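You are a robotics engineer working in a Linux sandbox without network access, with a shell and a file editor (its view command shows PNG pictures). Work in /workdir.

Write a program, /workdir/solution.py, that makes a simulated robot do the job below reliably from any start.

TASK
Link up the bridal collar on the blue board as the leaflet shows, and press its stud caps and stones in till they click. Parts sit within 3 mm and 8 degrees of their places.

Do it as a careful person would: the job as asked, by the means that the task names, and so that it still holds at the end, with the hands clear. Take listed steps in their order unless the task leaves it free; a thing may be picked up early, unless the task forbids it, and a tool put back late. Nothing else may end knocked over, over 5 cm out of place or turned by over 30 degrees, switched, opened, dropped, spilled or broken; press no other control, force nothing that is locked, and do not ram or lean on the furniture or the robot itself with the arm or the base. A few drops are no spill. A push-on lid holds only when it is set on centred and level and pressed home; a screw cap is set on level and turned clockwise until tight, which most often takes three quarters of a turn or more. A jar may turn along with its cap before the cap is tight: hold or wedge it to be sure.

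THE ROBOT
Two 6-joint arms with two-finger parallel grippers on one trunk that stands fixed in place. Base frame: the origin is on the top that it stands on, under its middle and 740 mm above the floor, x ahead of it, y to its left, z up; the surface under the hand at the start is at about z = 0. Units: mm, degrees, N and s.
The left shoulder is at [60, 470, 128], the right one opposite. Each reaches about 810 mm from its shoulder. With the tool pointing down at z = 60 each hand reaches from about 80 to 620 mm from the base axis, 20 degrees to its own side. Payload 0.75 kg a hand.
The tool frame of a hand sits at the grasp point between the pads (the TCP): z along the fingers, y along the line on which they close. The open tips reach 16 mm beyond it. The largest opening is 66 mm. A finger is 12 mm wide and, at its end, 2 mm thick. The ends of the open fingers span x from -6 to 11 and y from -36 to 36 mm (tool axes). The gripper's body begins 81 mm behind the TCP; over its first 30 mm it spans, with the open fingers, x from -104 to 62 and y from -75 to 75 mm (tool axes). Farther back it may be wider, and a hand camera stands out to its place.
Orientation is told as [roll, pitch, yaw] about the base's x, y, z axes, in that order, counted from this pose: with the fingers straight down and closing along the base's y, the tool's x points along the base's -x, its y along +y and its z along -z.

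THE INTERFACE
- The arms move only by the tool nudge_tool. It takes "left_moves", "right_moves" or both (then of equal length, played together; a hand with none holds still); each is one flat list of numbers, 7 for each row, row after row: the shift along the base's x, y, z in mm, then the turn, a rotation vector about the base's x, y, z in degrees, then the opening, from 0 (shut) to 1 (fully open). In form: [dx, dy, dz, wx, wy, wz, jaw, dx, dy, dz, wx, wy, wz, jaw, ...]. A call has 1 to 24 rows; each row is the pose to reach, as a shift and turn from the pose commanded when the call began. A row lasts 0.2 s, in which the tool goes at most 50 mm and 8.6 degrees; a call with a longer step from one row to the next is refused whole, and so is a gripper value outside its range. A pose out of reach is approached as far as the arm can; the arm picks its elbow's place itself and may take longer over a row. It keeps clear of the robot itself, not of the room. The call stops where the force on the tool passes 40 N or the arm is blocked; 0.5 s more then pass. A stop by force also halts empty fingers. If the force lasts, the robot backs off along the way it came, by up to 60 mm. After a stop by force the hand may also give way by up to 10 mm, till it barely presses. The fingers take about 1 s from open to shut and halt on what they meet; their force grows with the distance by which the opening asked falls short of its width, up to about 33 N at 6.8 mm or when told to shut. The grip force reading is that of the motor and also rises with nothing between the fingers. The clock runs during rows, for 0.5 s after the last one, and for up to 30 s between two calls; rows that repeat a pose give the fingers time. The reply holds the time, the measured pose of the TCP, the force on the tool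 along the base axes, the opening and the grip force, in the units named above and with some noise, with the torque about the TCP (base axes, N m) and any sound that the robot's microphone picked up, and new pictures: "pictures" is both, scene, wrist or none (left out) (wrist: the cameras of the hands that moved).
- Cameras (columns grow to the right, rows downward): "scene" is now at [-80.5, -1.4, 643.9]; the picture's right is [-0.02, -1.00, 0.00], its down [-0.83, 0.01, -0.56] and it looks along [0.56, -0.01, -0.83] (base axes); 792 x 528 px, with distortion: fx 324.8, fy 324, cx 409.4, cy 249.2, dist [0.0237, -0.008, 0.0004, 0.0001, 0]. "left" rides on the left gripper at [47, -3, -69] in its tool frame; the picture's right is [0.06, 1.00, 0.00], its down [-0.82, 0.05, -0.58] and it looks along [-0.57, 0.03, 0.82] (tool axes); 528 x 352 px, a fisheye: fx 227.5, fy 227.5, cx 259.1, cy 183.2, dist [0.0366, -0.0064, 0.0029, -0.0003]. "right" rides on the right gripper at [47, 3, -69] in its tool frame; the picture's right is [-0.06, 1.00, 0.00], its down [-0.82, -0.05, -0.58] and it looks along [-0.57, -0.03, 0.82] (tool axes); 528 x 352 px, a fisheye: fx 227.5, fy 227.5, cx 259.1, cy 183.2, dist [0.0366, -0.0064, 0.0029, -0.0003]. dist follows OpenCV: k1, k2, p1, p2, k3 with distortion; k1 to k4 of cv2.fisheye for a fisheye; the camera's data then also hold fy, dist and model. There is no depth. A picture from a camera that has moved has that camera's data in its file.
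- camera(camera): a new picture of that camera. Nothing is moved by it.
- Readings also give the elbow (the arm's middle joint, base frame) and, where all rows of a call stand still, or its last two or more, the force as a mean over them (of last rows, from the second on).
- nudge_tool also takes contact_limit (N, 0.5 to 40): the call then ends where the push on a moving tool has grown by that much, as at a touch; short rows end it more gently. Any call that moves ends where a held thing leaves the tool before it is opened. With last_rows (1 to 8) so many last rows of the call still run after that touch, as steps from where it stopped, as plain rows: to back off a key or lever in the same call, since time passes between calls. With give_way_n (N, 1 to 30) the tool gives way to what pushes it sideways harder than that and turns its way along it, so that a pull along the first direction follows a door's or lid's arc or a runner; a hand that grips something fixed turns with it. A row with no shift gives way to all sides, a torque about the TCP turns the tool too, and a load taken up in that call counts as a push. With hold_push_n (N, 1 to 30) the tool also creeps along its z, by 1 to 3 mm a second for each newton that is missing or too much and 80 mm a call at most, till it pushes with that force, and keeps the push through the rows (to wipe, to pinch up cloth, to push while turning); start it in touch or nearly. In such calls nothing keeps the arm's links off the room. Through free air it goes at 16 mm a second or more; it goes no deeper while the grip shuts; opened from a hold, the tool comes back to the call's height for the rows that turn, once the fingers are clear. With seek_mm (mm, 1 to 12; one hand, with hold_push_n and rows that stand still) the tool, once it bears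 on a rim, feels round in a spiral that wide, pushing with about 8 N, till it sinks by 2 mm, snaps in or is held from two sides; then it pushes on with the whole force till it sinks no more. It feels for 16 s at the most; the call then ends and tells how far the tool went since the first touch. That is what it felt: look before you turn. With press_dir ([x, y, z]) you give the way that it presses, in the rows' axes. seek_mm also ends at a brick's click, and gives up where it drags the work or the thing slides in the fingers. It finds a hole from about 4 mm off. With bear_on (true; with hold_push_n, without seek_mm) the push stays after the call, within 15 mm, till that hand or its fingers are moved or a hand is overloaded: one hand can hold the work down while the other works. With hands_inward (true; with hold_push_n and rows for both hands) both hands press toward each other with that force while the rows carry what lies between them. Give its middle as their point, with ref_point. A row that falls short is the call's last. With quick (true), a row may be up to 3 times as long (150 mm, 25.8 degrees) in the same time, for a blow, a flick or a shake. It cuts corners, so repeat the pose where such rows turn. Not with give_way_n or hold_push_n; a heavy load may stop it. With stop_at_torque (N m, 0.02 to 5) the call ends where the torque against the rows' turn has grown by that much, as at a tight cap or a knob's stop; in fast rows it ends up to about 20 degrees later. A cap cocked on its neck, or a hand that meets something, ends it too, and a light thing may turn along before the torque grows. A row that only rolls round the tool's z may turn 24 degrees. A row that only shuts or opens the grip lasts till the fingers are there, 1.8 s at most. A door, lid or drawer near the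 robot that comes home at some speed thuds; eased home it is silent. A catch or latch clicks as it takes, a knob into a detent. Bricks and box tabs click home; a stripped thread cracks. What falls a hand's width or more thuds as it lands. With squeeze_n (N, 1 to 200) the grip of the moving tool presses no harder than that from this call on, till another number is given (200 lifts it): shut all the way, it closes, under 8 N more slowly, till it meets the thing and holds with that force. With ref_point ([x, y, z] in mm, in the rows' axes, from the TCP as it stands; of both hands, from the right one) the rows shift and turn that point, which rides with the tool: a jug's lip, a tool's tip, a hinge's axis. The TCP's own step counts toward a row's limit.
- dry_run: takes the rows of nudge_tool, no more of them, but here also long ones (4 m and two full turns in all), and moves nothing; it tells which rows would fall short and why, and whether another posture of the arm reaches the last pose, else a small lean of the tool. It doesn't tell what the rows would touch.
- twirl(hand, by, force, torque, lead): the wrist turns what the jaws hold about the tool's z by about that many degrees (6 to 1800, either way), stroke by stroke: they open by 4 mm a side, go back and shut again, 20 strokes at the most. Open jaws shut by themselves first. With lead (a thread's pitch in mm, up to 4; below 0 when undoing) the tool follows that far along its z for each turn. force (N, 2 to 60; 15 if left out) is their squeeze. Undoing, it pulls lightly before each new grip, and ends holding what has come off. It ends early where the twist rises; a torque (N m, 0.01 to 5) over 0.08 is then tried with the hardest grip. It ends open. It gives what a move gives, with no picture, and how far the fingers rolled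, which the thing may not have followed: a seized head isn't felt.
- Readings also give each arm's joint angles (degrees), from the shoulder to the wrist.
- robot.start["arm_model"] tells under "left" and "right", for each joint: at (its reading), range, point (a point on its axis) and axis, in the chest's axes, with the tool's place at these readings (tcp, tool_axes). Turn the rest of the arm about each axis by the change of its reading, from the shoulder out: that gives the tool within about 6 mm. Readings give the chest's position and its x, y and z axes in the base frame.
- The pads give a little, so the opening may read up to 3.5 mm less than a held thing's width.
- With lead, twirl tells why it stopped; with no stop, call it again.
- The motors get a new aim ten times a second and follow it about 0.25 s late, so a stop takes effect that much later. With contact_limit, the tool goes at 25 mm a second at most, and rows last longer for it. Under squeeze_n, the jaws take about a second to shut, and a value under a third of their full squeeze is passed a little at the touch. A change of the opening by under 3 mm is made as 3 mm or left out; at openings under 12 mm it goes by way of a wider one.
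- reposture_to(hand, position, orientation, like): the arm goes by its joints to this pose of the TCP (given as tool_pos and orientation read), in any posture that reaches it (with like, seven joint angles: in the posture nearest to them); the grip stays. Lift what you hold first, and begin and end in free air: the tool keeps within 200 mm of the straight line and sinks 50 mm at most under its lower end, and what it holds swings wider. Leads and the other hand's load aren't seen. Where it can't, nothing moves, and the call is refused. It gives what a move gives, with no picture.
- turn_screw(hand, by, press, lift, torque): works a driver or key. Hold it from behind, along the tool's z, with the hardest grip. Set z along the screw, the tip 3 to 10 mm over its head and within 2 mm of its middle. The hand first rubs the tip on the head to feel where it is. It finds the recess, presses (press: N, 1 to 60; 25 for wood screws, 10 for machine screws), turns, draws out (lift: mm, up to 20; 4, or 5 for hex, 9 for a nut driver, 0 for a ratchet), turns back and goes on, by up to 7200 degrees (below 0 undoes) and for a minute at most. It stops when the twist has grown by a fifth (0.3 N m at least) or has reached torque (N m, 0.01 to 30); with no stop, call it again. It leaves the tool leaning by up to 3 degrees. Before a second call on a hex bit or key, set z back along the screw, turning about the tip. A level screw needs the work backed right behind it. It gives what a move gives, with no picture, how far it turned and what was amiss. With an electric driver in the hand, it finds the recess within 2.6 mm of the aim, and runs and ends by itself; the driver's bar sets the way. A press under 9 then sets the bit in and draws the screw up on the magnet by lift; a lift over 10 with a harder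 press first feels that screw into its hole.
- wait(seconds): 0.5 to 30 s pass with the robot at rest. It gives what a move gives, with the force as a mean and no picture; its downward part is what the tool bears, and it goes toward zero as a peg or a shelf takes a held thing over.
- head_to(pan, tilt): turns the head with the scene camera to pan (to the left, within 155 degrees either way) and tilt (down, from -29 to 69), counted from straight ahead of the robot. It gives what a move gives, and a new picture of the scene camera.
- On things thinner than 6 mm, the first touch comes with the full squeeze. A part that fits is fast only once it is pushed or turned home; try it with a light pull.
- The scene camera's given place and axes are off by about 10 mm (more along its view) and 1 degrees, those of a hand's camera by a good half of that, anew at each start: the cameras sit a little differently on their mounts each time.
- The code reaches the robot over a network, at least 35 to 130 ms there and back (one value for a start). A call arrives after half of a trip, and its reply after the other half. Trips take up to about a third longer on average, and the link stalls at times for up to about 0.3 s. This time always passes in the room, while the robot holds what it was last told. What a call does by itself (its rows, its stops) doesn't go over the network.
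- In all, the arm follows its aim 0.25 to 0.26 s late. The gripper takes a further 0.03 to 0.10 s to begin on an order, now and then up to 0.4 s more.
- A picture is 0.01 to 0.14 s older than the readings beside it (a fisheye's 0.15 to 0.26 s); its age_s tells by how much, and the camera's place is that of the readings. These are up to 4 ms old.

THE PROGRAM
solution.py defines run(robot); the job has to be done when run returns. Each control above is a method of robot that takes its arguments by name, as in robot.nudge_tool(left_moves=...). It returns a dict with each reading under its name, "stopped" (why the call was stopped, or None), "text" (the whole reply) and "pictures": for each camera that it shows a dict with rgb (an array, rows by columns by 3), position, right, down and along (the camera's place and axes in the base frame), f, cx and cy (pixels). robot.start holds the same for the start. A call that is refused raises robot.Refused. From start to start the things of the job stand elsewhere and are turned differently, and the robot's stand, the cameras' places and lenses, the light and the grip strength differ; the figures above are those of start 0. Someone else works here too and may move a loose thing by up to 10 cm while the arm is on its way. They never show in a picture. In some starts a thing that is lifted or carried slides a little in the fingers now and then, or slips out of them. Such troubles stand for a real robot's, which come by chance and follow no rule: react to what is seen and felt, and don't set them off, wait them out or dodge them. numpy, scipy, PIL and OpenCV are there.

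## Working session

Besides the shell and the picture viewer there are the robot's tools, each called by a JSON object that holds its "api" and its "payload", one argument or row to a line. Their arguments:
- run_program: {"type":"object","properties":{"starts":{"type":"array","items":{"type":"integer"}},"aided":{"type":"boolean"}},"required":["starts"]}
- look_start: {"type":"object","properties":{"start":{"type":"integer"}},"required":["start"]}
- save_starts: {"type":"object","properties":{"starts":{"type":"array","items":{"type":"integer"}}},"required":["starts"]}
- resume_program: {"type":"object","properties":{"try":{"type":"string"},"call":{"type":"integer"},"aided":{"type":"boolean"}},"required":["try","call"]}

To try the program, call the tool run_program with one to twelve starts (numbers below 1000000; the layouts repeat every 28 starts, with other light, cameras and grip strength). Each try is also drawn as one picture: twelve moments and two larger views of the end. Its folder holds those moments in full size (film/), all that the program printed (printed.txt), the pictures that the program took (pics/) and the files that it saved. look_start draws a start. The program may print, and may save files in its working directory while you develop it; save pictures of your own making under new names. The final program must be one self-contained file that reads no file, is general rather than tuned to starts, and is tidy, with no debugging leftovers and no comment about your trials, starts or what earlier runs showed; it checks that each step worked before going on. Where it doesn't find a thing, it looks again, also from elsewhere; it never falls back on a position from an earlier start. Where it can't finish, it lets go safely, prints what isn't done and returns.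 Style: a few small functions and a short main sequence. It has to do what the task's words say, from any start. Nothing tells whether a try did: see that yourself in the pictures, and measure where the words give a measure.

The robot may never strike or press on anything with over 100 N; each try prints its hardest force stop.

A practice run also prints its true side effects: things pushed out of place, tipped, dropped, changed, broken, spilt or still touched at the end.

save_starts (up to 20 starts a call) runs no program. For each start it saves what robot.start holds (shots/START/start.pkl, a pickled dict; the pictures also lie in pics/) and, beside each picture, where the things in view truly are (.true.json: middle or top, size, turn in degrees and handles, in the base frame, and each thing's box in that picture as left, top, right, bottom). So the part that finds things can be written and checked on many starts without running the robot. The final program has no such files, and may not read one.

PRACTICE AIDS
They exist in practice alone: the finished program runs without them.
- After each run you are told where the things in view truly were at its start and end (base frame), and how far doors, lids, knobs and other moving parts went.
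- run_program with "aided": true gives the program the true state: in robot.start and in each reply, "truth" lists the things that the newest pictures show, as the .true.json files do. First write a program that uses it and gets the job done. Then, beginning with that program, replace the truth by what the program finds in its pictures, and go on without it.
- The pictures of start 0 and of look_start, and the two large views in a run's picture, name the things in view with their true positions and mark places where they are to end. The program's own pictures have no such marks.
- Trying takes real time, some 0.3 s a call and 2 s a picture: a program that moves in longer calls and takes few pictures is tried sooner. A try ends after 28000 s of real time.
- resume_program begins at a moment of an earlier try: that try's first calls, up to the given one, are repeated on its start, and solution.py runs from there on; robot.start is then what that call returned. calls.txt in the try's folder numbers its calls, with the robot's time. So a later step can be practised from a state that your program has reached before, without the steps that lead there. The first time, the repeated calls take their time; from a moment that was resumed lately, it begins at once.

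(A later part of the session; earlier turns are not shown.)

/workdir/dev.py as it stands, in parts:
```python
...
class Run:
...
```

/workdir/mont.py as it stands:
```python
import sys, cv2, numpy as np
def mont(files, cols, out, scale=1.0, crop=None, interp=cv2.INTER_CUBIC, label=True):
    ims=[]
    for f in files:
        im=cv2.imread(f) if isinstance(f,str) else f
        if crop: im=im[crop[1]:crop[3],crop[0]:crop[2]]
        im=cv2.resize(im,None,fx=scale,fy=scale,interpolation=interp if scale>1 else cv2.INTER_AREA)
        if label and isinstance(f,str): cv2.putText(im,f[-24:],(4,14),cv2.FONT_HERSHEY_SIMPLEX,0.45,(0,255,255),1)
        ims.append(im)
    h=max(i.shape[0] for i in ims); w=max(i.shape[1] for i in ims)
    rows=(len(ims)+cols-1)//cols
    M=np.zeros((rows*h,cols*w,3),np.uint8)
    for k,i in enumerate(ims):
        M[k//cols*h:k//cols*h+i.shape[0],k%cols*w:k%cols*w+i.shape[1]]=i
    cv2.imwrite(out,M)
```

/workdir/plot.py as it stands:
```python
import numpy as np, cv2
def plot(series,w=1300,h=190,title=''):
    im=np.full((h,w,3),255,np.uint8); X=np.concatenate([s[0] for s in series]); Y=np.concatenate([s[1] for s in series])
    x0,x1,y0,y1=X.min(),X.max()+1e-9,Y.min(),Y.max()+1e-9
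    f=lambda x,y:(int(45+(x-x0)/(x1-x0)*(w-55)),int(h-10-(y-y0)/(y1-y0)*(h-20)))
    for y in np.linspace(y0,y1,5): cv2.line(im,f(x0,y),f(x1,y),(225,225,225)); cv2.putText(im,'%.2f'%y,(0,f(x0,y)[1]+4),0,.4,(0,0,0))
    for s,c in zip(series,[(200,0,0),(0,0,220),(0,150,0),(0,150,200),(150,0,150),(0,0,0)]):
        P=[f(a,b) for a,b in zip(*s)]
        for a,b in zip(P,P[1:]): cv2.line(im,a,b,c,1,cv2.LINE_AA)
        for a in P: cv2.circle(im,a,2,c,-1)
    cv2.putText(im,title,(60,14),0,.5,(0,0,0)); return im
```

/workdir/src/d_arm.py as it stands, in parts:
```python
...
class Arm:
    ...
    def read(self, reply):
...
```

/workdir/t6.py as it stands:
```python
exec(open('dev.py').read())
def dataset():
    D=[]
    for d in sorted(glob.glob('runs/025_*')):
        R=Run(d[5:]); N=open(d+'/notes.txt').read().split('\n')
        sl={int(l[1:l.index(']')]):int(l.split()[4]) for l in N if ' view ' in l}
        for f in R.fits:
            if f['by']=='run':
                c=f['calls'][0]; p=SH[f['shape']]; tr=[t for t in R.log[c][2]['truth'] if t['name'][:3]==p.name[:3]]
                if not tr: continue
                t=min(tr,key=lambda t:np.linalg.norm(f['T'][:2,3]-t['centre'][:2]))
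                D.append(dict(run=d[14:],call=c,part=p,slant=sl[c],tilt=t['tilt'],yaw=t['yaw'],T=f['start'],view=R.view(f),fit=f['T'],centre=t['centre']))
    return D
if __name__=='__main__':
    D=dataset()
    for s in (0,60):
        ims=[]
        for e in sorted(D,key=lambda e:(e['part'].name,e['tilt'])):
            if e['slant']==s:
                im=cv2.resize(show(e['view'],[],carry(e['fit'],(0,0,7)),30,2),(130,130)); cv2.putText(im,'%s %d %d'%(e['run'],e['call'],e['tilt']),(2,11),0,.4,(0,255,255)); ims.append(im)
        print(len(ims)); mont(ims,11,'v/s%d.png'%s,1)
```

{"api": "run_program", "payload": {
  "starts": [3,6,21,27],
  "aided": true
}}

```text
start 3: the program ran to its end; ended at 883 s after 534 calls; force stops 0; side effects: none; picture: runs/026_start3/film.png
truly, at the start (base frame, mm): long pendant plate middle [235.0, 167.0, 6.0], turned -165.0 degrees; left end plate middle [248.0, 283.0, 5.0], turned 9.0 degrees; right end plate middle [352.0, 177.0, 5.0], turned -86.0 degrees; link plate middle [-1.0, 135.0, 4.0], turned 163.0 degrees; link plate middle [94.0, 131.0, 4.0], turned -94.0 degrees; stud cap middle [408.0, -196.0, 6.0], turned -68.0 degrees; stud cap middle [122.0, -181.0, 6.0], turned -10.0 degrees; stud cap middle [288.0, -232.0, 6.0], turned 123.0 degrees; stud cap middle [405.0, -112.0, 6.0], turned -166.0 degrees; red cabochon middle [270.0, -421.0, 8.0], turned 126.0 degrees; white cabochon middle [164.0, -230.0, 7.0], turned -154.0 degrees; white cabochon middle [361.0, -226.0, 7.0], turned -146.0 degrees; green cabochon middle [196.0, -337.0, 8.0], turned -92.0 degrees; green cabochon middle [81.0, -222.0, 8.0], turned 115.0 degrees; blue cabochon middle [254.0, -229.0, 8.0], turned 101.0 degrees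; blue cabochon middle [210.0, -228.0, 8.0], turned 124.0 degrees
truly, at the end (base frame, mm): long pendant plate middle [197.0, -30.0, 22.0], turned -90.0 degrees; left end plate middle [291.0, 66.0, 21.0], turned -154.0 degrees; right end plate middle [291.0, -127.0, 21.0], turned -28.0 degrees; link plate middle [231.0, 26.0, 20.0], turned -123.0 degrees; link plate middle [231.0, -85.0, 20.0], turned -57.0 degrees; stud cap middle [256.0, -101.0, 26.0], turned 28.0 degrees; stud cap middle [227.0, -3.0, 26.0], turned -22.0 degrees; stud cap middle [261.0, 58.0, 24.0], turned -87.0 degrees; stud cap middle [228.0, -56.0, 26.0], turned 119.0 degrees; red cabochon middle [270.0, -421.0, 8.0], turned 126.0 degrees; white cabochon middle [164.0, -230.0, 7.0], turned -154.0 degrees; white cabochon middle [361.0, -226.0, 7.0], turned -146.0 degrees; green cabochon middle [196.0, -337.0, 8.0], turned -92.0 degrees; green cabochon middle [81.0, -222.0, 8.0], turned 115.0 degrees; blue cabochon middle [254.0, -229.0, 8.0], turned 101.0 degrees; blue cabochon middle [210.0, -228.0, 8.0], turned 124.0 degrees
[200] INJECT stud cap high
[202] TROUBLE injected
[311] INJECT stud cap high
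[313] TROUBLE injected
[361] TROUBLE the stud cap was not found
[409] TROUBLE the stud cap was not found
[451] TROUBLE the stud cap was not found
[491] TROUBLE the stud cap was not found
[531] TROUBLE the stud cap was not found
Not done: press in a stud cap on the left end; press in a white stone on the pendant; press in a white stone on the pendant; press in a red stone on the pendant; press in a blue stone on the right end; press in a blue stone on the left end; press in a green stone on the right link; press in a green stone on the left link
cpu 34.4

start 6: the program ran to its end; ended at 834 s after 523 calls; force stops 0; side effects: none; picture: runs/026_start6/film.png
truly, at the start (base frame, mm): long pendant plate middle [165.0, 144.0, 6.0], turned -95.0 degrees; left end plate middle [507.0, 298.0, 5.0], turned -144.0 degrees; right end plate middle [364.0, 178.0, 5.0], turned -94.0 degrees; link plate middle [222.0, 307.0, 4.0], turned 42.0 degrees; link plate middle [345.0, 293.0, 4.0], turned 61.0 degrees; stud cap middle [116.0, -58.0, 6.0], turned 124.0 degrees; stud cap middle [236.0, -228.0, 6.0], turned -170.0 degrees; stud cap middle [143.0, -306.0, 6.0], turned -44.0 degrees; stud cap middle [354.0, -273.0, 6.0], turned -41.0 degrees; red cabochon middle [553.0, -317.0, 8.0], turned -145.0 degrees; white cabochon middle [96.0, -13.0, 7.0], turned -147.0 degrees; white cabochon middle [186.0, -215.0, 7.0], turned -66.0 degrees; green cabochon middle [356.0, -452.0, 8.0], turned 148.0 degrees; green cabochon middle [199.0, -270.0, 8.0], turned -90.0 degrees; blue cabochon middle [296.0, -282.0, 8.0], turned 28.0 degrees; blue cabochon middle [130.0, -119.0, 8.0], turned 175.0 degrees
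truly, at the end (base frame, mm): long pendant plate middle [247.0, -30.0, 22.0], turned -90.0 degrees; left end plate middle [341.0, 66.0, 21.0], turned -153.0 degrees; right end plate middle [341.0, -127.0, 21.0], turned -30.0 degrees; link plate middle [282.0, -85.0, 20.0], turned -55.0 degrees; link plate middle [281.0, 26.0, 20.0], turned -122.0 degrees; stud cap middle [288.0, -65.0, 25.0], turned 141.0 degrees; stud cap middle [277.0, -57.0, 26.0], turned -142.0 degrees; stud cap middle [278.0, -4.0, 26.0], turned -44.0 degrees; stud cap middle [307.0, -99.0, 26.0], turned -24.0 degrees; red cabochon middle [553.0, -317.0, 8.0], turned -145.0 degrees; white cabochon middle [96.0, -13.0, 7.0], turned -147.0 degrees; white cabochon middle [186.0, -215.0, 7.0], turned -66.0 degrees; green cabochon middle [356.0, -452.0, 8.0], turned 148.0 degrees; green cabochon middle [199.0, -270.0, 8.0], turned -90.0 degrees; blue cabochon middle [296.0, -282.0, 8.0], turned 28.0 degrees; blue cabochon middle [130.0, -119.0, 8.0], turned 175.0 degrees
[54] TROUBLE the pendant plate is no longer there
[236] INJECT stud cap rim
[246] TROUBLE the stud cap has not clicked in
[276] REPLY t=423.1 ['the right tool went since the first touch: [0.8, 1.3, -5.9]', 'heard: snap', 'stopped in row 2 (right hand): it sank and bears again, or is held from two sides; the commanded pose is now the measured one']
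[305] INJECT stud cap hover
[307] TROUBLE injected
[355] TROUBLE the stud cap was not found
[388] TROUBLE the stud cap was not found
[421] TROUBLE the stud cap was not found
[454] TROUBLE the stud cap was not found
[487] TROUBLE the stud cap was not found
[520] TROUBLE the stud cap was not found
Not done: press in a stud cap on the left end; press in a white stone on the pendant; press in a white stone on the pendant; press in a red stone on the pendant; press in a blue stone on the right end; press in a blue stone on the left end; press in a green stone on the right link; press in a green stone on the left link
cpu 33.8

start 21: the program ran to its end; ended at 1065 s after 670 calls; force stops 0; side effects: none; picture: runs/026_start21/film.png
truly, at the start (base frame, mm): long pendant plate middle [275.0, 128.0, 6.0], turned 75.0 degrees; left end plate middle [583.0, 170.0, 5.0], turned 49.0 degrees; right end plate middle [394.0, 138.0, 5.0], turned -95.0 degrees; link plate middle [37.0, 111.0, 4.0], turned 29.0 degrees; link plate middle [114.0, -44.0, 4.0], turned 124.0 degrees; stud cap middle [356.0, -412.0, 6.0], turned 162.0 degrees; stud cap middle [240.0, -391.0, 6.0], turned 132.0 degrees; stud cap middle [527.0, -362.0, 6.0], turned 147.0 degrees; stud cap middle [353.0, -456.0, 6.0], turned 32.0 degrees; red cabochon middle [332.0, -241.0, 8.0], turned -84.0 degrees; white cabochon middle [347.0, -497.0, 7.0], turned -116.0 degrees; white cabochon middle [200.0, -390.0, 7.0], turned 80.0 degrees; green cabochon middle [507.0, -414.0, 8.0], turned 165.0 degrees; green cabochon middle [329.0, -312.0, 8.0], turned 137.0 degrees; blue cabochon middle [256.0, -329.0, 8.0], turned 75.0 degrees; blue cabochon middle [20.0, -332.0, 8.0], turned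 82.0 degrees
truly, at the end (base frame, mm): long pendant plate middle [243.0, -155.0, 27.0], turned -55.0 degrees; left end plate middle [287.0, -27.0, 21.0], turned -133.0 degrees; right end plate middle [373.0, -189.0, 23.0], turned 3.0 degrees; link plate middle [301.0, -183.0, 25.0], turned -27.0 degrees; link plate middle [246.0, -87.0, 23.0], turned -101.0 degrees; stud cap middle [330.0, -183.0, 30.0], turned -135.0 degrees; stud cap middle [253.0, -115.0, 30.0], turned -179.0 degrees; stud cap middle [263.0, -64.0, 27.0], turned 48.0 degrees; stud cap middle [283.0, -159.0, 30.0], turned -130.0 degrees; red cabochon middle [332.0, -241.0, 8.0], turned -84.0 degrees; white cabochon middle [241.0, -156.0, 31.0], turned -99.0 degrees; white cabochon middle [222.0, -169.0, 32.0], turned 83.0 degrees; green cabochon middle [507.0, -414.0, 8.0], turned 165.0 degrees; green cabochon middle [329.0, -312.0, 8.0], turned 137.0 degrees; blue cabochon middle [256.0, -329.0, 8.0], turned 75.0 degrees; blue cabochon middle [20.0, -332.0, 8.0], turned 82.0 degrees
[238] INJECT stud cap hover
[242] TROUBLE injected
[269] INJECT stud cap high
[271] TROUBLE injected
[280] RIGHTING stud cap left 20.710558005921754 90.0 20.000000000000032
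[411] INJECT stud cap high
[413] TROUBLE injected
[422] RIGHTING stud cap right 15.2165159312505 90.0 20.000000000000032
[483] INJECT white stone rim
[509] TROUBLE the white stone has not clicked in
[552] INJECT white stone rim
[579] TROUBLE the white stone has not clicked in
[593] TROUBLE the white stone is no longer there
[604] RIGHTING white stone right 50.94272993225389 180.0 110.0
[608] TROUBLE the white stone is no longer there
[626] TROUBLE the white stone is not in the fingers
[644] TROUBLE the white stone is not in the fingers
[664] TROUBLE the white stone is not in the fingers
Not done: press in a white stone on the pendant; press in a red stone on the pendant; press in a blue stone on the right end; press in a blue stone on the left end; press in a green stone on the right link; press in a green stone on the left link
cpu 51.3

start 27: the program ran to its end; ended at 895 s after 537 calls; force stops 0; side effects: none; picture: runs/026_start27/film.png
truly, at the start (base frame, mm): long pendant plate middle [136.0, -12.0, 6.0], turned -158.0 degrees; left end plate middle [446.0, 84.0, 5.0], turned -87.0 degrees; right end plate middle [269.0, 10.0, 5.0], turned -70.0 degrees; link plate middle [267.0, 151.0, 4.0], turned -72.0 degrees; link plate middle [356.0, 90.0, 4.0], turned 89.0 degrees; stud cap middle [120.0, -291.0, 6.0], turned -49.0 degrees; stud cap middle [207.0, -432.0, 6.0], turned -75.0 degrees; stud cap middle [431.0, -629.0, 6.0], turned 45.0 degrees; stud cap middle [254.0, -358.0, 6.0], turned -6.0 degrees; red cabochon middle [157.0, -370.0, 8.0], turned 161.0 degrees; white cabochon middle [457.0, -496.0, 7.0], turned -69.0 degrees; white cabochon middle [526.0, -475.0, 7.0], turned 107.0 degrees; green cabochon middle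 [361.0, -453.0, 8.0], turned -83.0 degrees; green cabochon middle [291.0, -390.0, 8.0], turned -172.0 degrees; blue cabochon middle [97.0, -599.0, 8.0], turned 67.0 degrees; blue cabochon middle [411.0, -504.0, 8.0], turned -116.0 degrees
truly, at the end (base frame, mm): long pendant plate middle [247.0, -180.0, 22.0], turned -91.0 degrees; left end plate middle [341.0, -83.0, 21.0], turned -153.0 degrees; right end plate middle [342.0, -277.0, 21.0], turned -26.0 degrees; link plate middle [281.0, -236.0, 20.0], turned -57.0 degrees; link plate middle [282.0, -125.0, 20.0], turned -122.0 degrees; stud cap middle [263.0, -144.0, 23.0], turned 169.0 degrees; stud cap middle [277.0, -207.0, 26.0], turned -1.0 degrees; stud cap middle [272.0, -176.0, 24.0], turned 132.0 degrees; stud cap middle [278.0, -154.0, 26.0], turned 38.0 degrees; red cabochon middle [157.0, -370.0, 8.0], turned 161.0 degrees; white cabochon middle [457.0, -496.0, 7.0], turned -69.0 degrees; white cabochon middle [526.0, -475.0, 7.0], turned 107.0 degrees; green cabochon middle [361.0, -453.0, 8.0], turned -83.0 degrees; green cabochon middle [291.0, -390.0, 8.0], turned -172.0 degrees; blue cabochon middle [97.0, -599.0, 8.0], turned 67.0 degrees; blue cabochon middle [411.0, -504.0, 8.0], turned -116.0 degrees
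[76] REPLY t=138.6 ['the right tool went since the first touch: [-0.5, -1.9, -4.1]']
[116] TROUBLE the left end plate is no longer there
[275] INJECT stud cap rim
[285] TROUBLE the stud cap has not clicked in
[362] INJECT stud cap high
[364] TROUBLE injected
[398] TROUBLE the stud cap was not found
[430] TROUBLE the stud cap was not found
[464] TROUBLE the stud cap was not found
[500] TROUBLE the stud cap was not found
[534] TROUBLE the stud cap was not found
Not done: press in a stud cap on the right end; press in a stud cap on the left end; press in a white stone on the pendant; press in a white stone on the pendant; press in a red stone on the pendant; press in a blue stone on the right end; press in a blue stone on the left end; press in a green stone on the right link; press in a green stone on the left link
cpu 66.0
```

```bash
cd /workdir && sed -n '/^\[47[0-9]\]/,/^\[610\]/p' runs/026_start21/notes.txt | cut -c1-170 | grep -v refresh | head -120; cat pic.py
```

```text
[470] loose white stone [(np.float32(0.84), 330.0, -494.0, 0.0), (np.float32(0.8), 183.0, -389.0, 0.0), (np.float32(0.75), 598.0, 739.0, 0.0)]
[470] plan white stone right 0.43 lean 0.0 direct
[472] loose white stone [(np.float32(0.98), 330.0, -490.0, 0.0)]
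[472] measure white stone [ 331.12 -491.5     0.      0.      0.      0.  ] 0.9
[472] plan white stone right 0.43 lean 0.0 direct
[475] measure white stone [ 331.3  -491.36    0.      0.      0.      0.  ] 0.97
[477] at grasp [0.01 0.88 0.2  0.05 0.17 0.08]
[478] in hand white stone [ 0.35  0.1   0.05  0.    0.   -0.  ] 0.96 11.2
[483] in hand white stone [-0.16 -0.01  0.05 -0.   -0.   -0.  ] 0.92 11.2
[483] INJECT white stone rim
[493] bear 4 [-0.13 -0.11  3.25  0.32 -0.17 -0.13] [-0.2 -0.8 18.3] False
[494] bear 11 [-0.21  0.09  3.14  0.34 -0.27 -0.23] [ 1.   0.7 21. ] False
[495] bear 16 [-0.3   0.09  3.14  0.34 -0.27 -0.23] [-0.1 -1.1 22.5] False
[496] bear 21 [-0.4   0.09  3.04  0.34 -0.27 -0.23] [-0.1 -0.7 25. ] False
[497] bear 26 [-0.51  0.02  2.94  0.44 -0.24 -0.23] [ 1.5  1.3 31.1] False
[498] bear 31 [-0.61 -0.09  3.04  0.44 -0.24 -0.13] [ 0.5  3.5 34.6] False
[502] at grasp [ 0.86 -0.19 -0.63  0.03  0.15 -0.24]
[503] in hand white stone [0.43 0.39 0.08 0.   0.   0.  ] 1.0 11.2
[509] TROUBLE the white stone has not clicked in
[514] plan white stone right 0.48 lean 0.0 direct
[516] loose white stone [(np.float32(1.58), 200.0, -178.0, 16.0)]
[518] loose white stone [(np.float32(1.47), 201.0, -176.0, 16.0)]
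[518] posture white stone 0 58.89 58.89 0.13
[518] measure white stone [ 201.25 -177.93   16.      0.      0.      0.  ] 1.0
[518] plan white stone right 1.21 lean 0.0 direct
[521] measure white stone [ 201.47 -177.71   16.      0.      0.      0.  ] 1.0
[523] at grasp [-0.66 -0.36  1.55 -0.05  0.11 -0.53]
[524] in hand white stone [-0.08  0.    0.05  0.    0.    0.  ] 0.96 11.2
[528] in hand white stone [-0.06  0.01  0.05 -0.   -0.   -0.  ] 0.96 11.2
[530] land [0. 0.] [ 0.53  0.43  2.29  0.04 -0.17  0.31] [ 0.8  0.9 10.6]
[534] bear 4 [ 1.13  1.98  1.46  0.48 -0.17  0.04] [ 1.8  3.1 15.9] False
[535]   t=850.5 ['heard: snap']
[535] bear 11 [ 0.89  0.68  0.98  0.08 -0.07  0.04] [-0.1 -2.1 16.3] True
[538] loose white stone [(np.float32(0.8), 183.0, -388.0, 0.0), (np.float32(0.56), 592.0, 728.0, 0.0)]
[538] plan white stone right 0.36 lean 0.0 direct
[540] loose white stone [(np.float32(0.72), 182.0, -384.0, 0.0)]
[542] loose white stone [(np.float32(0.82), 182.0, -385.0, 0.0)]
[542] posture white stone 0 58.65 58.65 0.1
[542] measure white stone [ 183.46 -384.36    0.      0.      0.      0.  ] 1.0
[542] plan white stone right 0.36 lean 0.0 direct
[545] measure white stone [ 183.61 -384.56    0.      0.      0.      0.  ] 1.0
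[547] at grasp [ 0.76 -0.07  0.49 -0.16 -0.13 -0.31]
[548] in hand white stone [ 0.28  0.08  0.07 -0.   -0.   -0.  ] 0.88 11.0
[552] in hand white stone [ 0.13 -0.    0.02  0.    0.   -0.  ] 0.81 11.2
[552] INJECT white stone rim
[561] bear 4 [ 1.22 -0.78  3.16 -0.05 -0.16 -0.02] [ 1.8  0.1 18.4] False
[562] bear 11 [ 1.24 -0.64  3.04  0.07 -0.24 -0.22] [ 1.2 -1.2 20.4] False
[563] bear 16 [ 1.2  -0.44  3.01  0.11 -0.43 -0.33] [ 1.5  0.6 26.6] False
[564] bear 21 [ 1.23 -0.35  2.9   0.14 -0.53 -0.23] [ 1.9  0.8 29.2] False
[565] bear 26 [ 1.09 -0.29  2.91  0.31 -0.38 -0.23] [ 3.2  1.5 29.2] False
[566] bear 31 [ 1.   -0.2   2.81  0.31 -0.38 -0.13] [ 1.6 -1.5 32.1] False
[572] at grasp [-0.03  1.27  0.5   0.05 -0.33  0.15]
[573] in hand white stone [ 0.67  0.66  0.02  0.   -0.    0.  ] 0.97 13.2
[574]   t=901.6 ['heard: snap']
[579] TROUBLE the white stone has not clicked in
[584] plan white stone right 0.41 lean 0.0 direct
[586] loose white stone [(np.float32(1.46), 229.0, -145.0, 16.0), (np.float32(1.34), 203.0, -162.0, 16.0)]
[588] loose white stone []
[588] posture white stone 90 6.7 9.21 -0.11
[588] measure white stone [ 223.69 -150.26   22.5   -29.12   86.54   29.12] 0.33
[590] loose white stone [(np.float32(1.42), 202.0, -164.0, 16.0), (np.float32(1.24), 228.0, -148.0, 16.0)]
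[590] posture white stone 0 55.82 55.82 0.1
[590] measure white stone [ 204.72 -163.53   16.      0.      0.      0.  ] 0.92
[590] plan white stone right 31.53 lean 0.0 direct
[593] measure white stone [ 205.44 -162.73   16.      0.      0.      0.  ] 0.32
[593] TROUBLE the white stone is no longer there
[598] plan white stone right 0.41 lean 0.0 direct
[600] loose white stone [(np.float32(1.47), 228.0, -144.0, 16.0), (np.float32(1.35), 204.0, -162.0, 16.0)]
[602] loose white stone []
[602] posture white stone 90 7.42 9.14 -0.12
[602] measure white stone [ 223.67 -150.13   22.5   -30.88   86.1    30.88] 0.35
[604] loose white stone [(np.float32(1.56), 203.0, -164.0, 16.0), (np.float32(1.33), 228.0, -148.0, 16.0)]
[604] posture white stone 180 58.27 58.27 0.09
[604] measure white stone [ 205.08 -163.41   30.      0.    180.      0.  ] 1.0
[604] RIGHTING white stone right 50.94 180.0 110.0
[608] measure white stone [ 205.58 -164.16   30.      0.    180.      0.  ] 0.38
[608] TROUBLE the white stone is no longer there
[613] plan white stone right 0.41 lean 0.0 direct
[615] loose white stone [(np.float32(1.41), 228.0, -145.0, 16.0), (np.float32(1.25), 204.0, -163.0, 16.0)]
[617] loose white stone []
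[617] posture white stone 90 6.16 9.82 -0.11
[617] measure white stone [ 231.58 -148.77   22.5   -90.23   52.86   90.23] 0.25
[619] loose white stone [(np.float32(1.49), 203.0, -164.0, 16.0), (np.float32(1.3), 229.0, -149.0, 16.0)]
[619] posture white stone 0 58.15 58.15 0.12
[619] measure white stone [ 204.79 -163.46   16.      0.      0.      0.  ] 1.0
[619] plan white stone right 29.69 lean 0.0 direct
[623] measure white stone [ 200.89 -165.84   16.      0.      0.      0.  ] 0.92
[625] at grasp [-0.43 -0.71  1.15 -0.23 -0.01  0.27]
[626] TROUBLE the white stone is not in the fingers
[632] plan white stone right 0.41 lean 0.0 direct
[634] loose white stone [(np.float32(1.38), 229.0, -145.0, 16.0), (np.float32(1.18), 205.0, -163.0, 16.0)]
[636] loose white stone []
[636] posture white stone 90 7.46 9.07 -0.15
[636] measure white stone [ 223.93 -150.74   22.5   -32.87   85.58   32.87] 0.33
[638] loose white stone [(np.float32(1.51), 202.0, -164.0, 16.0), (np.float32(1.34), 229.0, -149.0, 16.0)]
[638] posture white stone 0 57.65 57.65 0.12
[638] measure white stone [ 204.65 -163.74   16.      0.      0.      0.  ] 1.0
[638] plan white stone right 31.81 lean 0.0 direct
[641] measure white stone [ 202.29 -166.46   16.      0.      0.      0.  ] 0.72
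[643] at grasp [ 0.38  0.38  0.23  0.02 -0.07  0.17]
[644] TROUBLE the white stone is not in the fingers
[651] plan white stone right 0.41 lean 0.0 direct
[653] loose white stone [(np.float32(1.51), 228.0, -145.0, 16.0), (np.float32(1.34), 204.0, -163.0, 16.0)]
[655] loose white stone []
[655] posture white stone 90 3.26 7.19 -0.14
[655] measure white stone [ 234.13 -141.89   22.5   116.2    20.85 -116.2 ] 0.22
[657] loose white stone [(np.float32(1.51), 203.0, -165.0, 16.0), (np.float32(1.34), 229.0, -149.0, 16.0)]
[657] posture white stone 0 55.86 55.86 0.11
[657] measure white stone [ 204.53 -164.32   16.      0.      0.      0.  ] 0.85
[657] plan white stone right 30.5 lean 0.0 direct
[661] measure white stone [ 201.32 -166.11   16.      0.      0.      0.  ] 0.77
[663] at grasp [ 0.66  0.97  0.84  0.08 -0.01  0.16]
[664] TROUBLE the white stone is not in the fingers
# python pic.py out cols scale run:call[:crop x,y,half] ...
exec(open('dev.py').read())
ims=[];RS={}
for a in sys.argv[4:]:
    p=a.split(':'); R=RS.get(p[0]) or RS.setdefault(p[0],Run(p[0])); im=cv2.imread(R.file[int(p[1])])
    if len(p)>2:
        x,y,h=map(int,p[2].split(',')); im=cv2.resize(im[max(y-h,0):y+h,max(x-h*3//2,0):x+h*3//2],(528,352),interpolation=cv2.INTER_CUBIC)
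    elif im.shape[1]>528: im=cv2.resize(im,(528,352),interpolation=cv2.INTER_AREA)
    cv2.putText(im,a,(3,13),0,.45,(0,255,255)); ims.append(im)
mont(ims,int(sys.argv[2]),sys.argv[1],float(sys.argv[3]))
```

View /workdir/runs/026_start21/film.png

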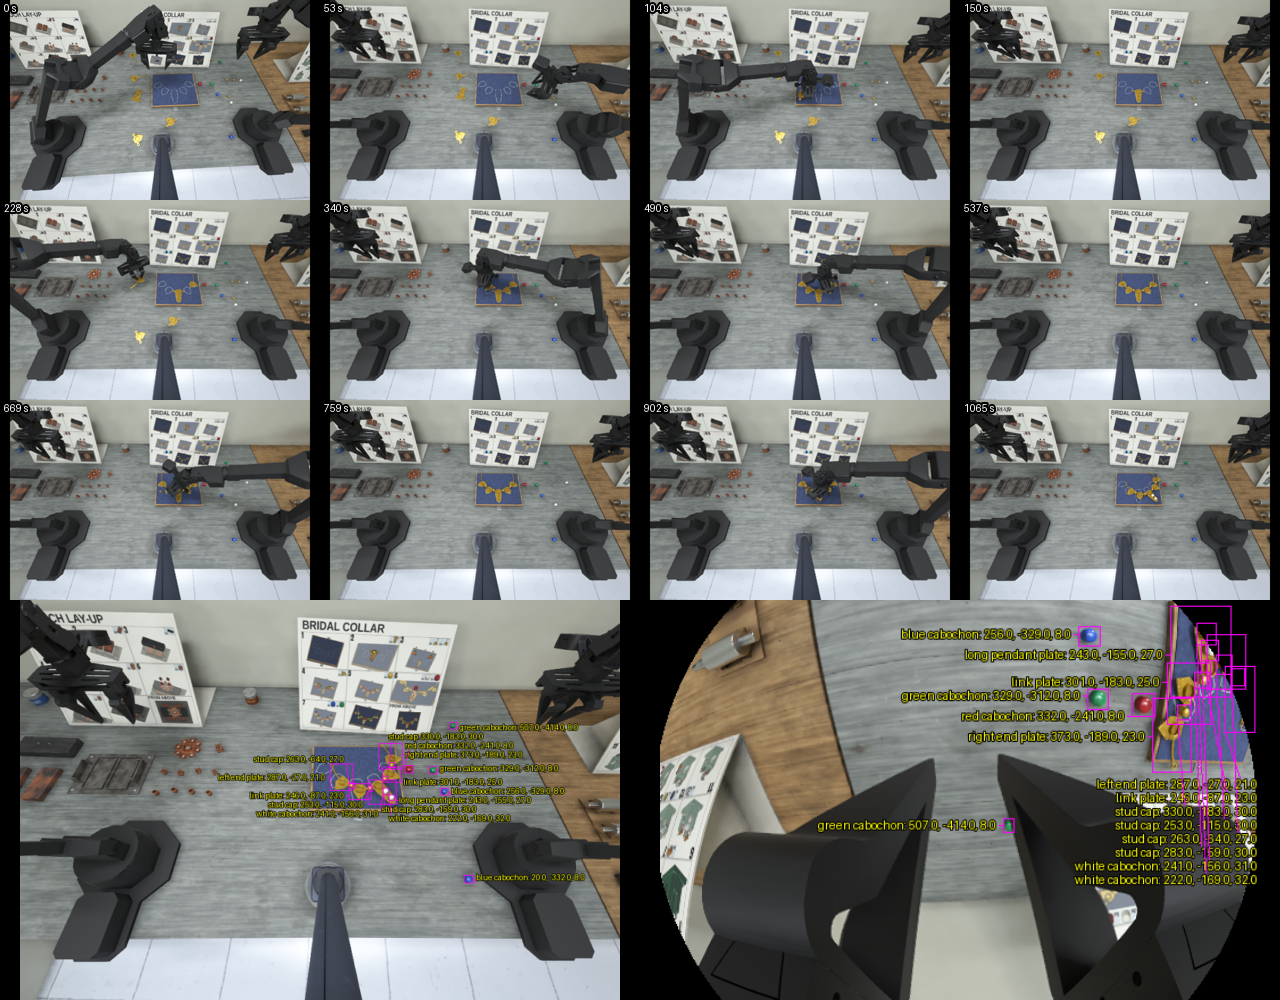

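```bash
cd /workdir && for s in 3 6 27; do grep -A14 "TROUBLE injected" runs/026_start$s/notes.txt | tail -15 | grep -E "loose|bear|INJ|TROU|posture|measure" | cut -c1-150; done; sed -n '/^\[262\]/,/^\[290\]/p' runs/022_start26/notes.txt | cut -c1-160; python - <<'E'
exec(open('dev.py').read())
for n in ('026_start3','026_start6','026_start27'):
    R=Run(n); print(n,[ (t['centre'],t['tilt']) for t in [l for l in R.log if l[2].get('truth')][-1][2]['truth'] if t['name']=='stud cap'])
E
```

```text
[313] TROUBLE injected
[321] loose stud cap []
[323] loose stud cap []
[324] loose stud cap []
[325] loose stud cap []
[327] loose stud cap []
[329] loose stud cap []
[331] loose stud cap [(np.float32(1.17), 261.0, -144.0, 16.0)]
[333] loose stud cap []
[335] loose stud cap []
[338] loose stud cap []
[340] loose stud cap []
[342] loose stud cap []
[307] TROUBLE injected
[320] bear 4 [ 1.01 -3.16 -0.85 -0.23  0.19 -0.23] [ 1.2 -3.9 10. ] False
[321] bear 11 [ 1.24 -3.37 -1.05 -0.22  0.08 -0.03] [ 0.2 -4.9 16.4] False
[322] bear 16 [ 1.37 -3.35 -1.15 -0.12 -0.01 -0.03] [ 3.9  1.7 23.8] False
[323] bear 21 [ -0.12  -7.08 -11.21  -1.47   0.71  -0.12] [ 2.3 -1.4 12.3] True
[326] loose stud cap []
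[327] loose stud cap []
[328] loose stud cap []
[330] loose stud cap []
[332] loose stud cap []
[334] loose stud cap []
[336] loose stud cap []
[339] loose stud cap []
[341] loose stud cap []
[364] TROUBLE injected
[369] loose stud cap []
[371] loose stud cap []
[372] loose stud cap []
[373] loose stud cap []
[375] loose stud cap []
[377] loose stud cap []
[379] loose stud cap [(np.float32(1.46), 272.0, -258.0, 16.0)]
[381] loose stud cap []
[383] loose stud cap []
[386] loose stud cap []
[388] loose stud cap []
[390] loose stud cap []
026_start3 [([256.0, -101.0, 26.0], 0), ([227.0, -3.0, 26.0], 0), ([261.0, 58.0, 24.0], 147), ([228.0, -56.0, 26.0], 0)]
026_start6 [([288.0, -65.0, 25.0], 14), ([277.0, -57.0, 26.0], 0), ([278.0, -4.0, 26.0], 0), ([307.0, -99.0, 26.0], 0)]
026_start27 [([263.0, -144.0, 23.0], 121), ([277.0, -207.0, 26.0], 0), ([272.0, -176.0, 24.0], 89), ([278.0, -154.0, 26.0], 0)]
```

```bash
cd /workdir && python pic.py v/a.png 2 1.3 026_start3:321:264,130,90 026_start6:326:264,130,90 026_start27:369:264,130,90 026_start27:369; grep -E "TROU|at grasp|in hand" runs/022_start26/notes.txt | sed -n '14,40p' | cut -c1-150
```

```text
[157] in hand link plate [-0.38  0.03 -0.24 -0.01 -0.35 -0.19] 0.98 20.8
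[162] in hand link plate [0.06 0.08 0.17 0.76 0.2  2.13] 0.95 21.1
[179] at grasp [ 0.92 -0.22  1.09  0.13 -0.28  0.2 ]
[180] in hand link plate [-0.11  0.17 -0.42 -0.1   0.87 -0.  ] 0.96 21.1
[183] in hand link plate [ 0.26 -0.16 -0.76 -0.43 -0.68 -0.17] 0.96 21.1
[197] at grasp [ 0.62 -0.6  -0.03  0.05 -0.24 -0.07]
[198] in hand stud cap [-0.16 -0.21 -0.07  0.   -0.   -0.  ] 1.0 11.5
[203] in hand stud cap [-0.08  0.21 -0.   -0.    0.   -0.  ] 1.0 11.5
[221] at grasp [ 0.03 -0.7   0.32 -0.15  0.06  0.05]
[222] in hand stud cap [ 0.12 -0.05  0.03  0.    0.   -0.  ] 1.0 11.2
[225] in hand stud cap [-0.03  0.22  0.03 -0.   -0.    0.  ] 1.0 11.2
[243] at grasp [-0.03  0.83  0.17 -0.15  0.06  0.22]
[244] in hand stud cap [-0.42  0.1  -0.03  0.   -0.    0.  ] 1.0 11.5
[247] in hand stud cap [ 0.08  0.06  0.04  0.   -0.    0.  ] 1.0 11.5
[266] at grasp [-0.1   0.62  0.11 -0.05 -0.05  0.13]
[267] in hand stud cap [ 0.08 -0.19  0.03  0.    0.    0.  ] 1.0 11.5
[270] in hand stud cap [-0.08  0.05  0.01 -0.    0.    0.  ] 1.0 11.5
[272] TROUBLE the right arm was stopped: stopped in row 1 (right hand): the held thing left the tool; the commanded pose is now the measured one
[323] TROUBLE the stud cap was not found
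[371] TROUBLE the stud cap was not found
[425] TROUBLE the left arm was stopped: stopped in row 7 (left hand): the force on the tool passed its limit at 40 N (the readings are from after the 
[425] TROUBLE row 1 steps farther than a row can; nothing moved
[425] TROUBLE row 6 steps farther than a row can; nothing moved
[425] TROUBLE row 6 steps farther than a row can; nothing moved
[425] TROUBLE row 6 steps farther than a row can; nothing moved
[425] TROUBLE row 6 steps farther than a row can; nothing moved
[425] TROUBLE row 6 steps farther than a row can; nothing moved
```

View /workdir/v/a.png

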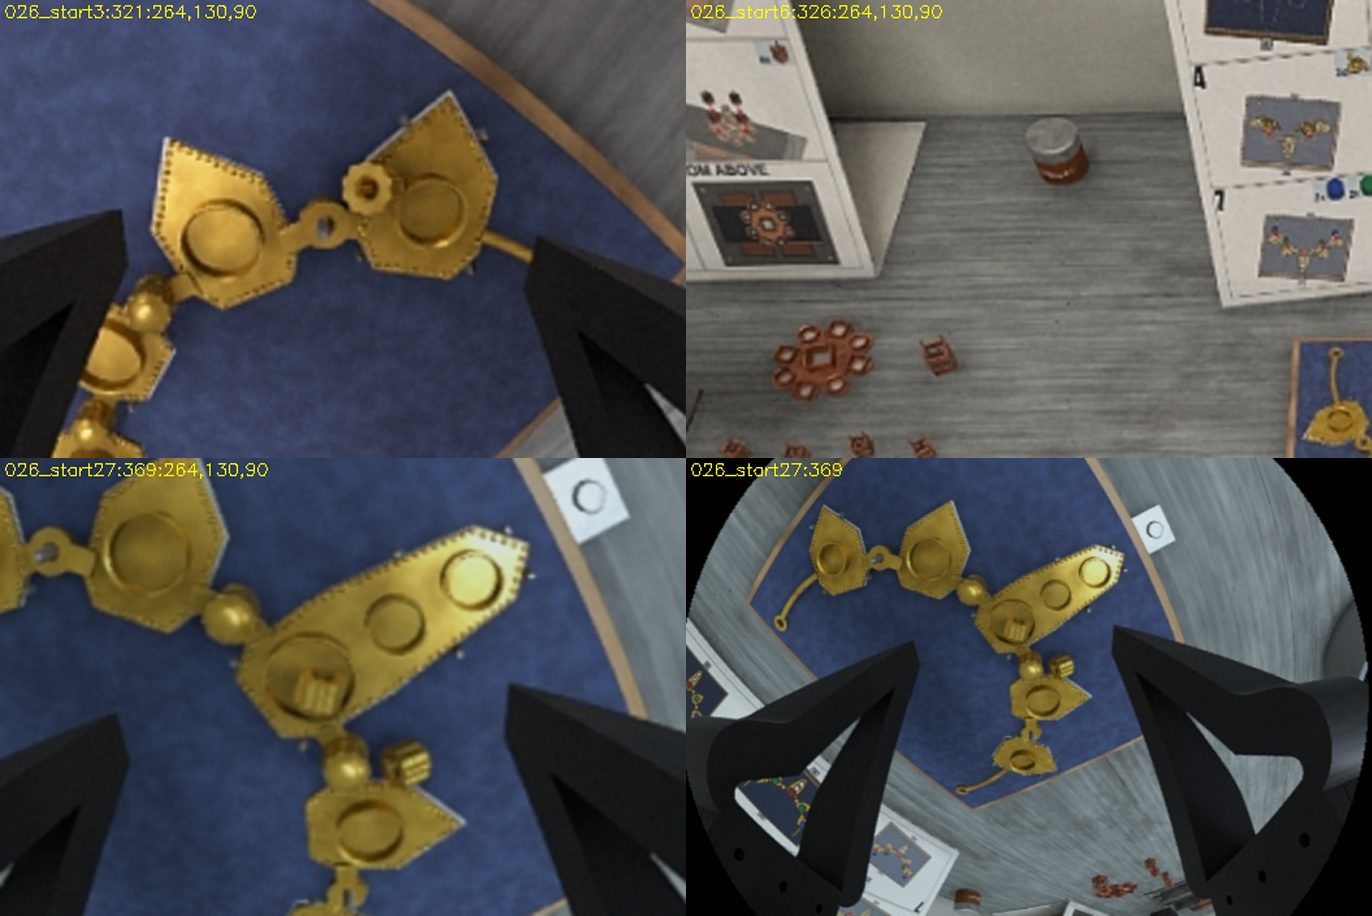

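```bash
cd /workdir && python t7.py 2>/dev/null | grep -E "white|cap|red" | awk '$5<30 || $5>150' | cut -c1-150; grep -h posture runs/026_*/notes.txt | cut -c1-80 | head -40
```

```text
2 299 red stone 0 stand 0.97 lie 0.27 other 0.25     glint 2.15 bore 1.18 med 0.58 | 0.29 1.49 2.80
6 270 red stone 170 stand 0.92 lie 0.31 other 0.30     glint 0.24 bore 1.13 med 0.81 | 0.11 0.36 1.20
13 200 red stone 180 stand 0.98 lie 0.31 other 0.30     glint 0.15 bore 1.01 med 0.68 | -0.01 0.10 1.06
3 270 red stone 180 stand 0.97 lie 0.29 other 0.29     glint 0.16 bore 0.99 med 0.57 | -0.02 0.06 1.05
2 91 stud cap 0 stand 0.90 lie 0.54 other 0.52     glint 0.84 bore 1.79 med 0.89 | 0.49 1.07 2.25
3 105 stud cap 0 stand 0.87 lie 0.54 other 0.53     glint 0.82 bore 1.45 med 0.81 | 0.39 0.48 2.12
6 104 stud cap 0 stand 0.68 lie 0.53 other 0.50     glint 0.92 bore 1.92 med 0.93 | 0.60 1.18 2.35
6 145 stud cap 0 stand 0.88 lie 0.55 other 0.53     glint 0.91 bore 1.91 med 0.91 | 0.56 1.04 2.27
6 162 stud cap 0 stand 0.91 lie 0.51 other 0.51     glint 0.90 bore 1.61 med 0.80 | 0.44 0.65 2.23
13 100 stud cap 180 stand 0.84 lie 0.54 other 0.51     glint 0.46 bore 0.57 med 1.03 | -0.65 0.23 0.63
6 127 stud cap 180 stand 0.83 lie 0.50 other 0.50     glint 0.49 bore 0.31 med 0.61 | -0.38 0.10 0.74
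3 163 white stone 0 stand 0.99 lie 0.32 other 0.32     glint 0.22 bore 1.08 med 1.74 | 0.21 0.51 1.25
6 185 white stone 0 stand 0.99 lie 0.31 other 0.30     glint 0.09 bore 1.05 med 1.94 | 0.17 0.24 1.14
6 224 white stone 0 stand 0.99 lie 0.30 other 0.30     glint 0.03 bore 1.05 med 1.92 | 0.14 0.12 1.10
13 178 white stone 180 stand 0.93 lie 0.35 other 0.33     glint 0.03 bore 1.00 med 1.69 | 0.00 0.05 1.03
[258] posture stud cap 0 49.88 49.88 0.41
[280] posture stud cap 90 28.24 52.95 0.33
[301] posture stud cap 0 52.65 52.65 0.55
[323] posture stud cap 0 51.52 51.52 0.46
[379] posture stud cap 0 53.93 53.93 0.33
[398] posture stud cap 90 3.78 17.97 0.15
[400] posture stud cap 0 49.6 49.6 0.49
[422] posture stud cap 90 32.0 55.04 0.24
[444] posture stud cap 0 48.79 48.79 0.5
[518] posture white stone 0 58.89 58.89 0.13
[542] posture white stone 0 58.65 58.65 0.1
[588] posture white stone 90 6.7 9.21 -0.11
[590] posture white stone 0 55.82 55.82 0.1
[602] posture white stone 90 7.42 9.14 -0.12
[604] posture white stone 180 58.27 58.27 0.09
[617] posture white stone 90 6.16 9.82 -0.11
[619] posture white stone 0 58.15 58.15 0.12
[636] posture white stone 90 7.46 9.07 -0.15
[638] posture white stone 0 57.65 57.65 0.12
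[655] posture white stone 90 3.26 7.19 -0.14
[657] posture white stone 0 55.86 55.86 0.11
[298] posture stud cap 0 47.06 47.06 0.59
[325] posture stud cap 0 46.91 46.91 0.57
[351] posture stud cap 0 49.05 49.05 0.49
[483] posture stud cap 90 8.8 17.58 -0.05
[211] posture stud cap 0 47.47 47.47 0.59
[239] posture stud cap 0 52.97 52.97 0.4
[263] posture stud cap 0 50.19 50.19 0.42
[291] posture stud cap 0 44.4 44.4 0.55
[361] posture stud cap 90 0 1.9 -0.1
[409] posture stud cap 90 2.4 13.87 -0.27
[255] posture stud cap 90 13.02 14.53 0.04
[262] posture stud cap 0 50.74 50.74 0.59
[292] posture stud cap 0 53.32 53.32 0.53
```

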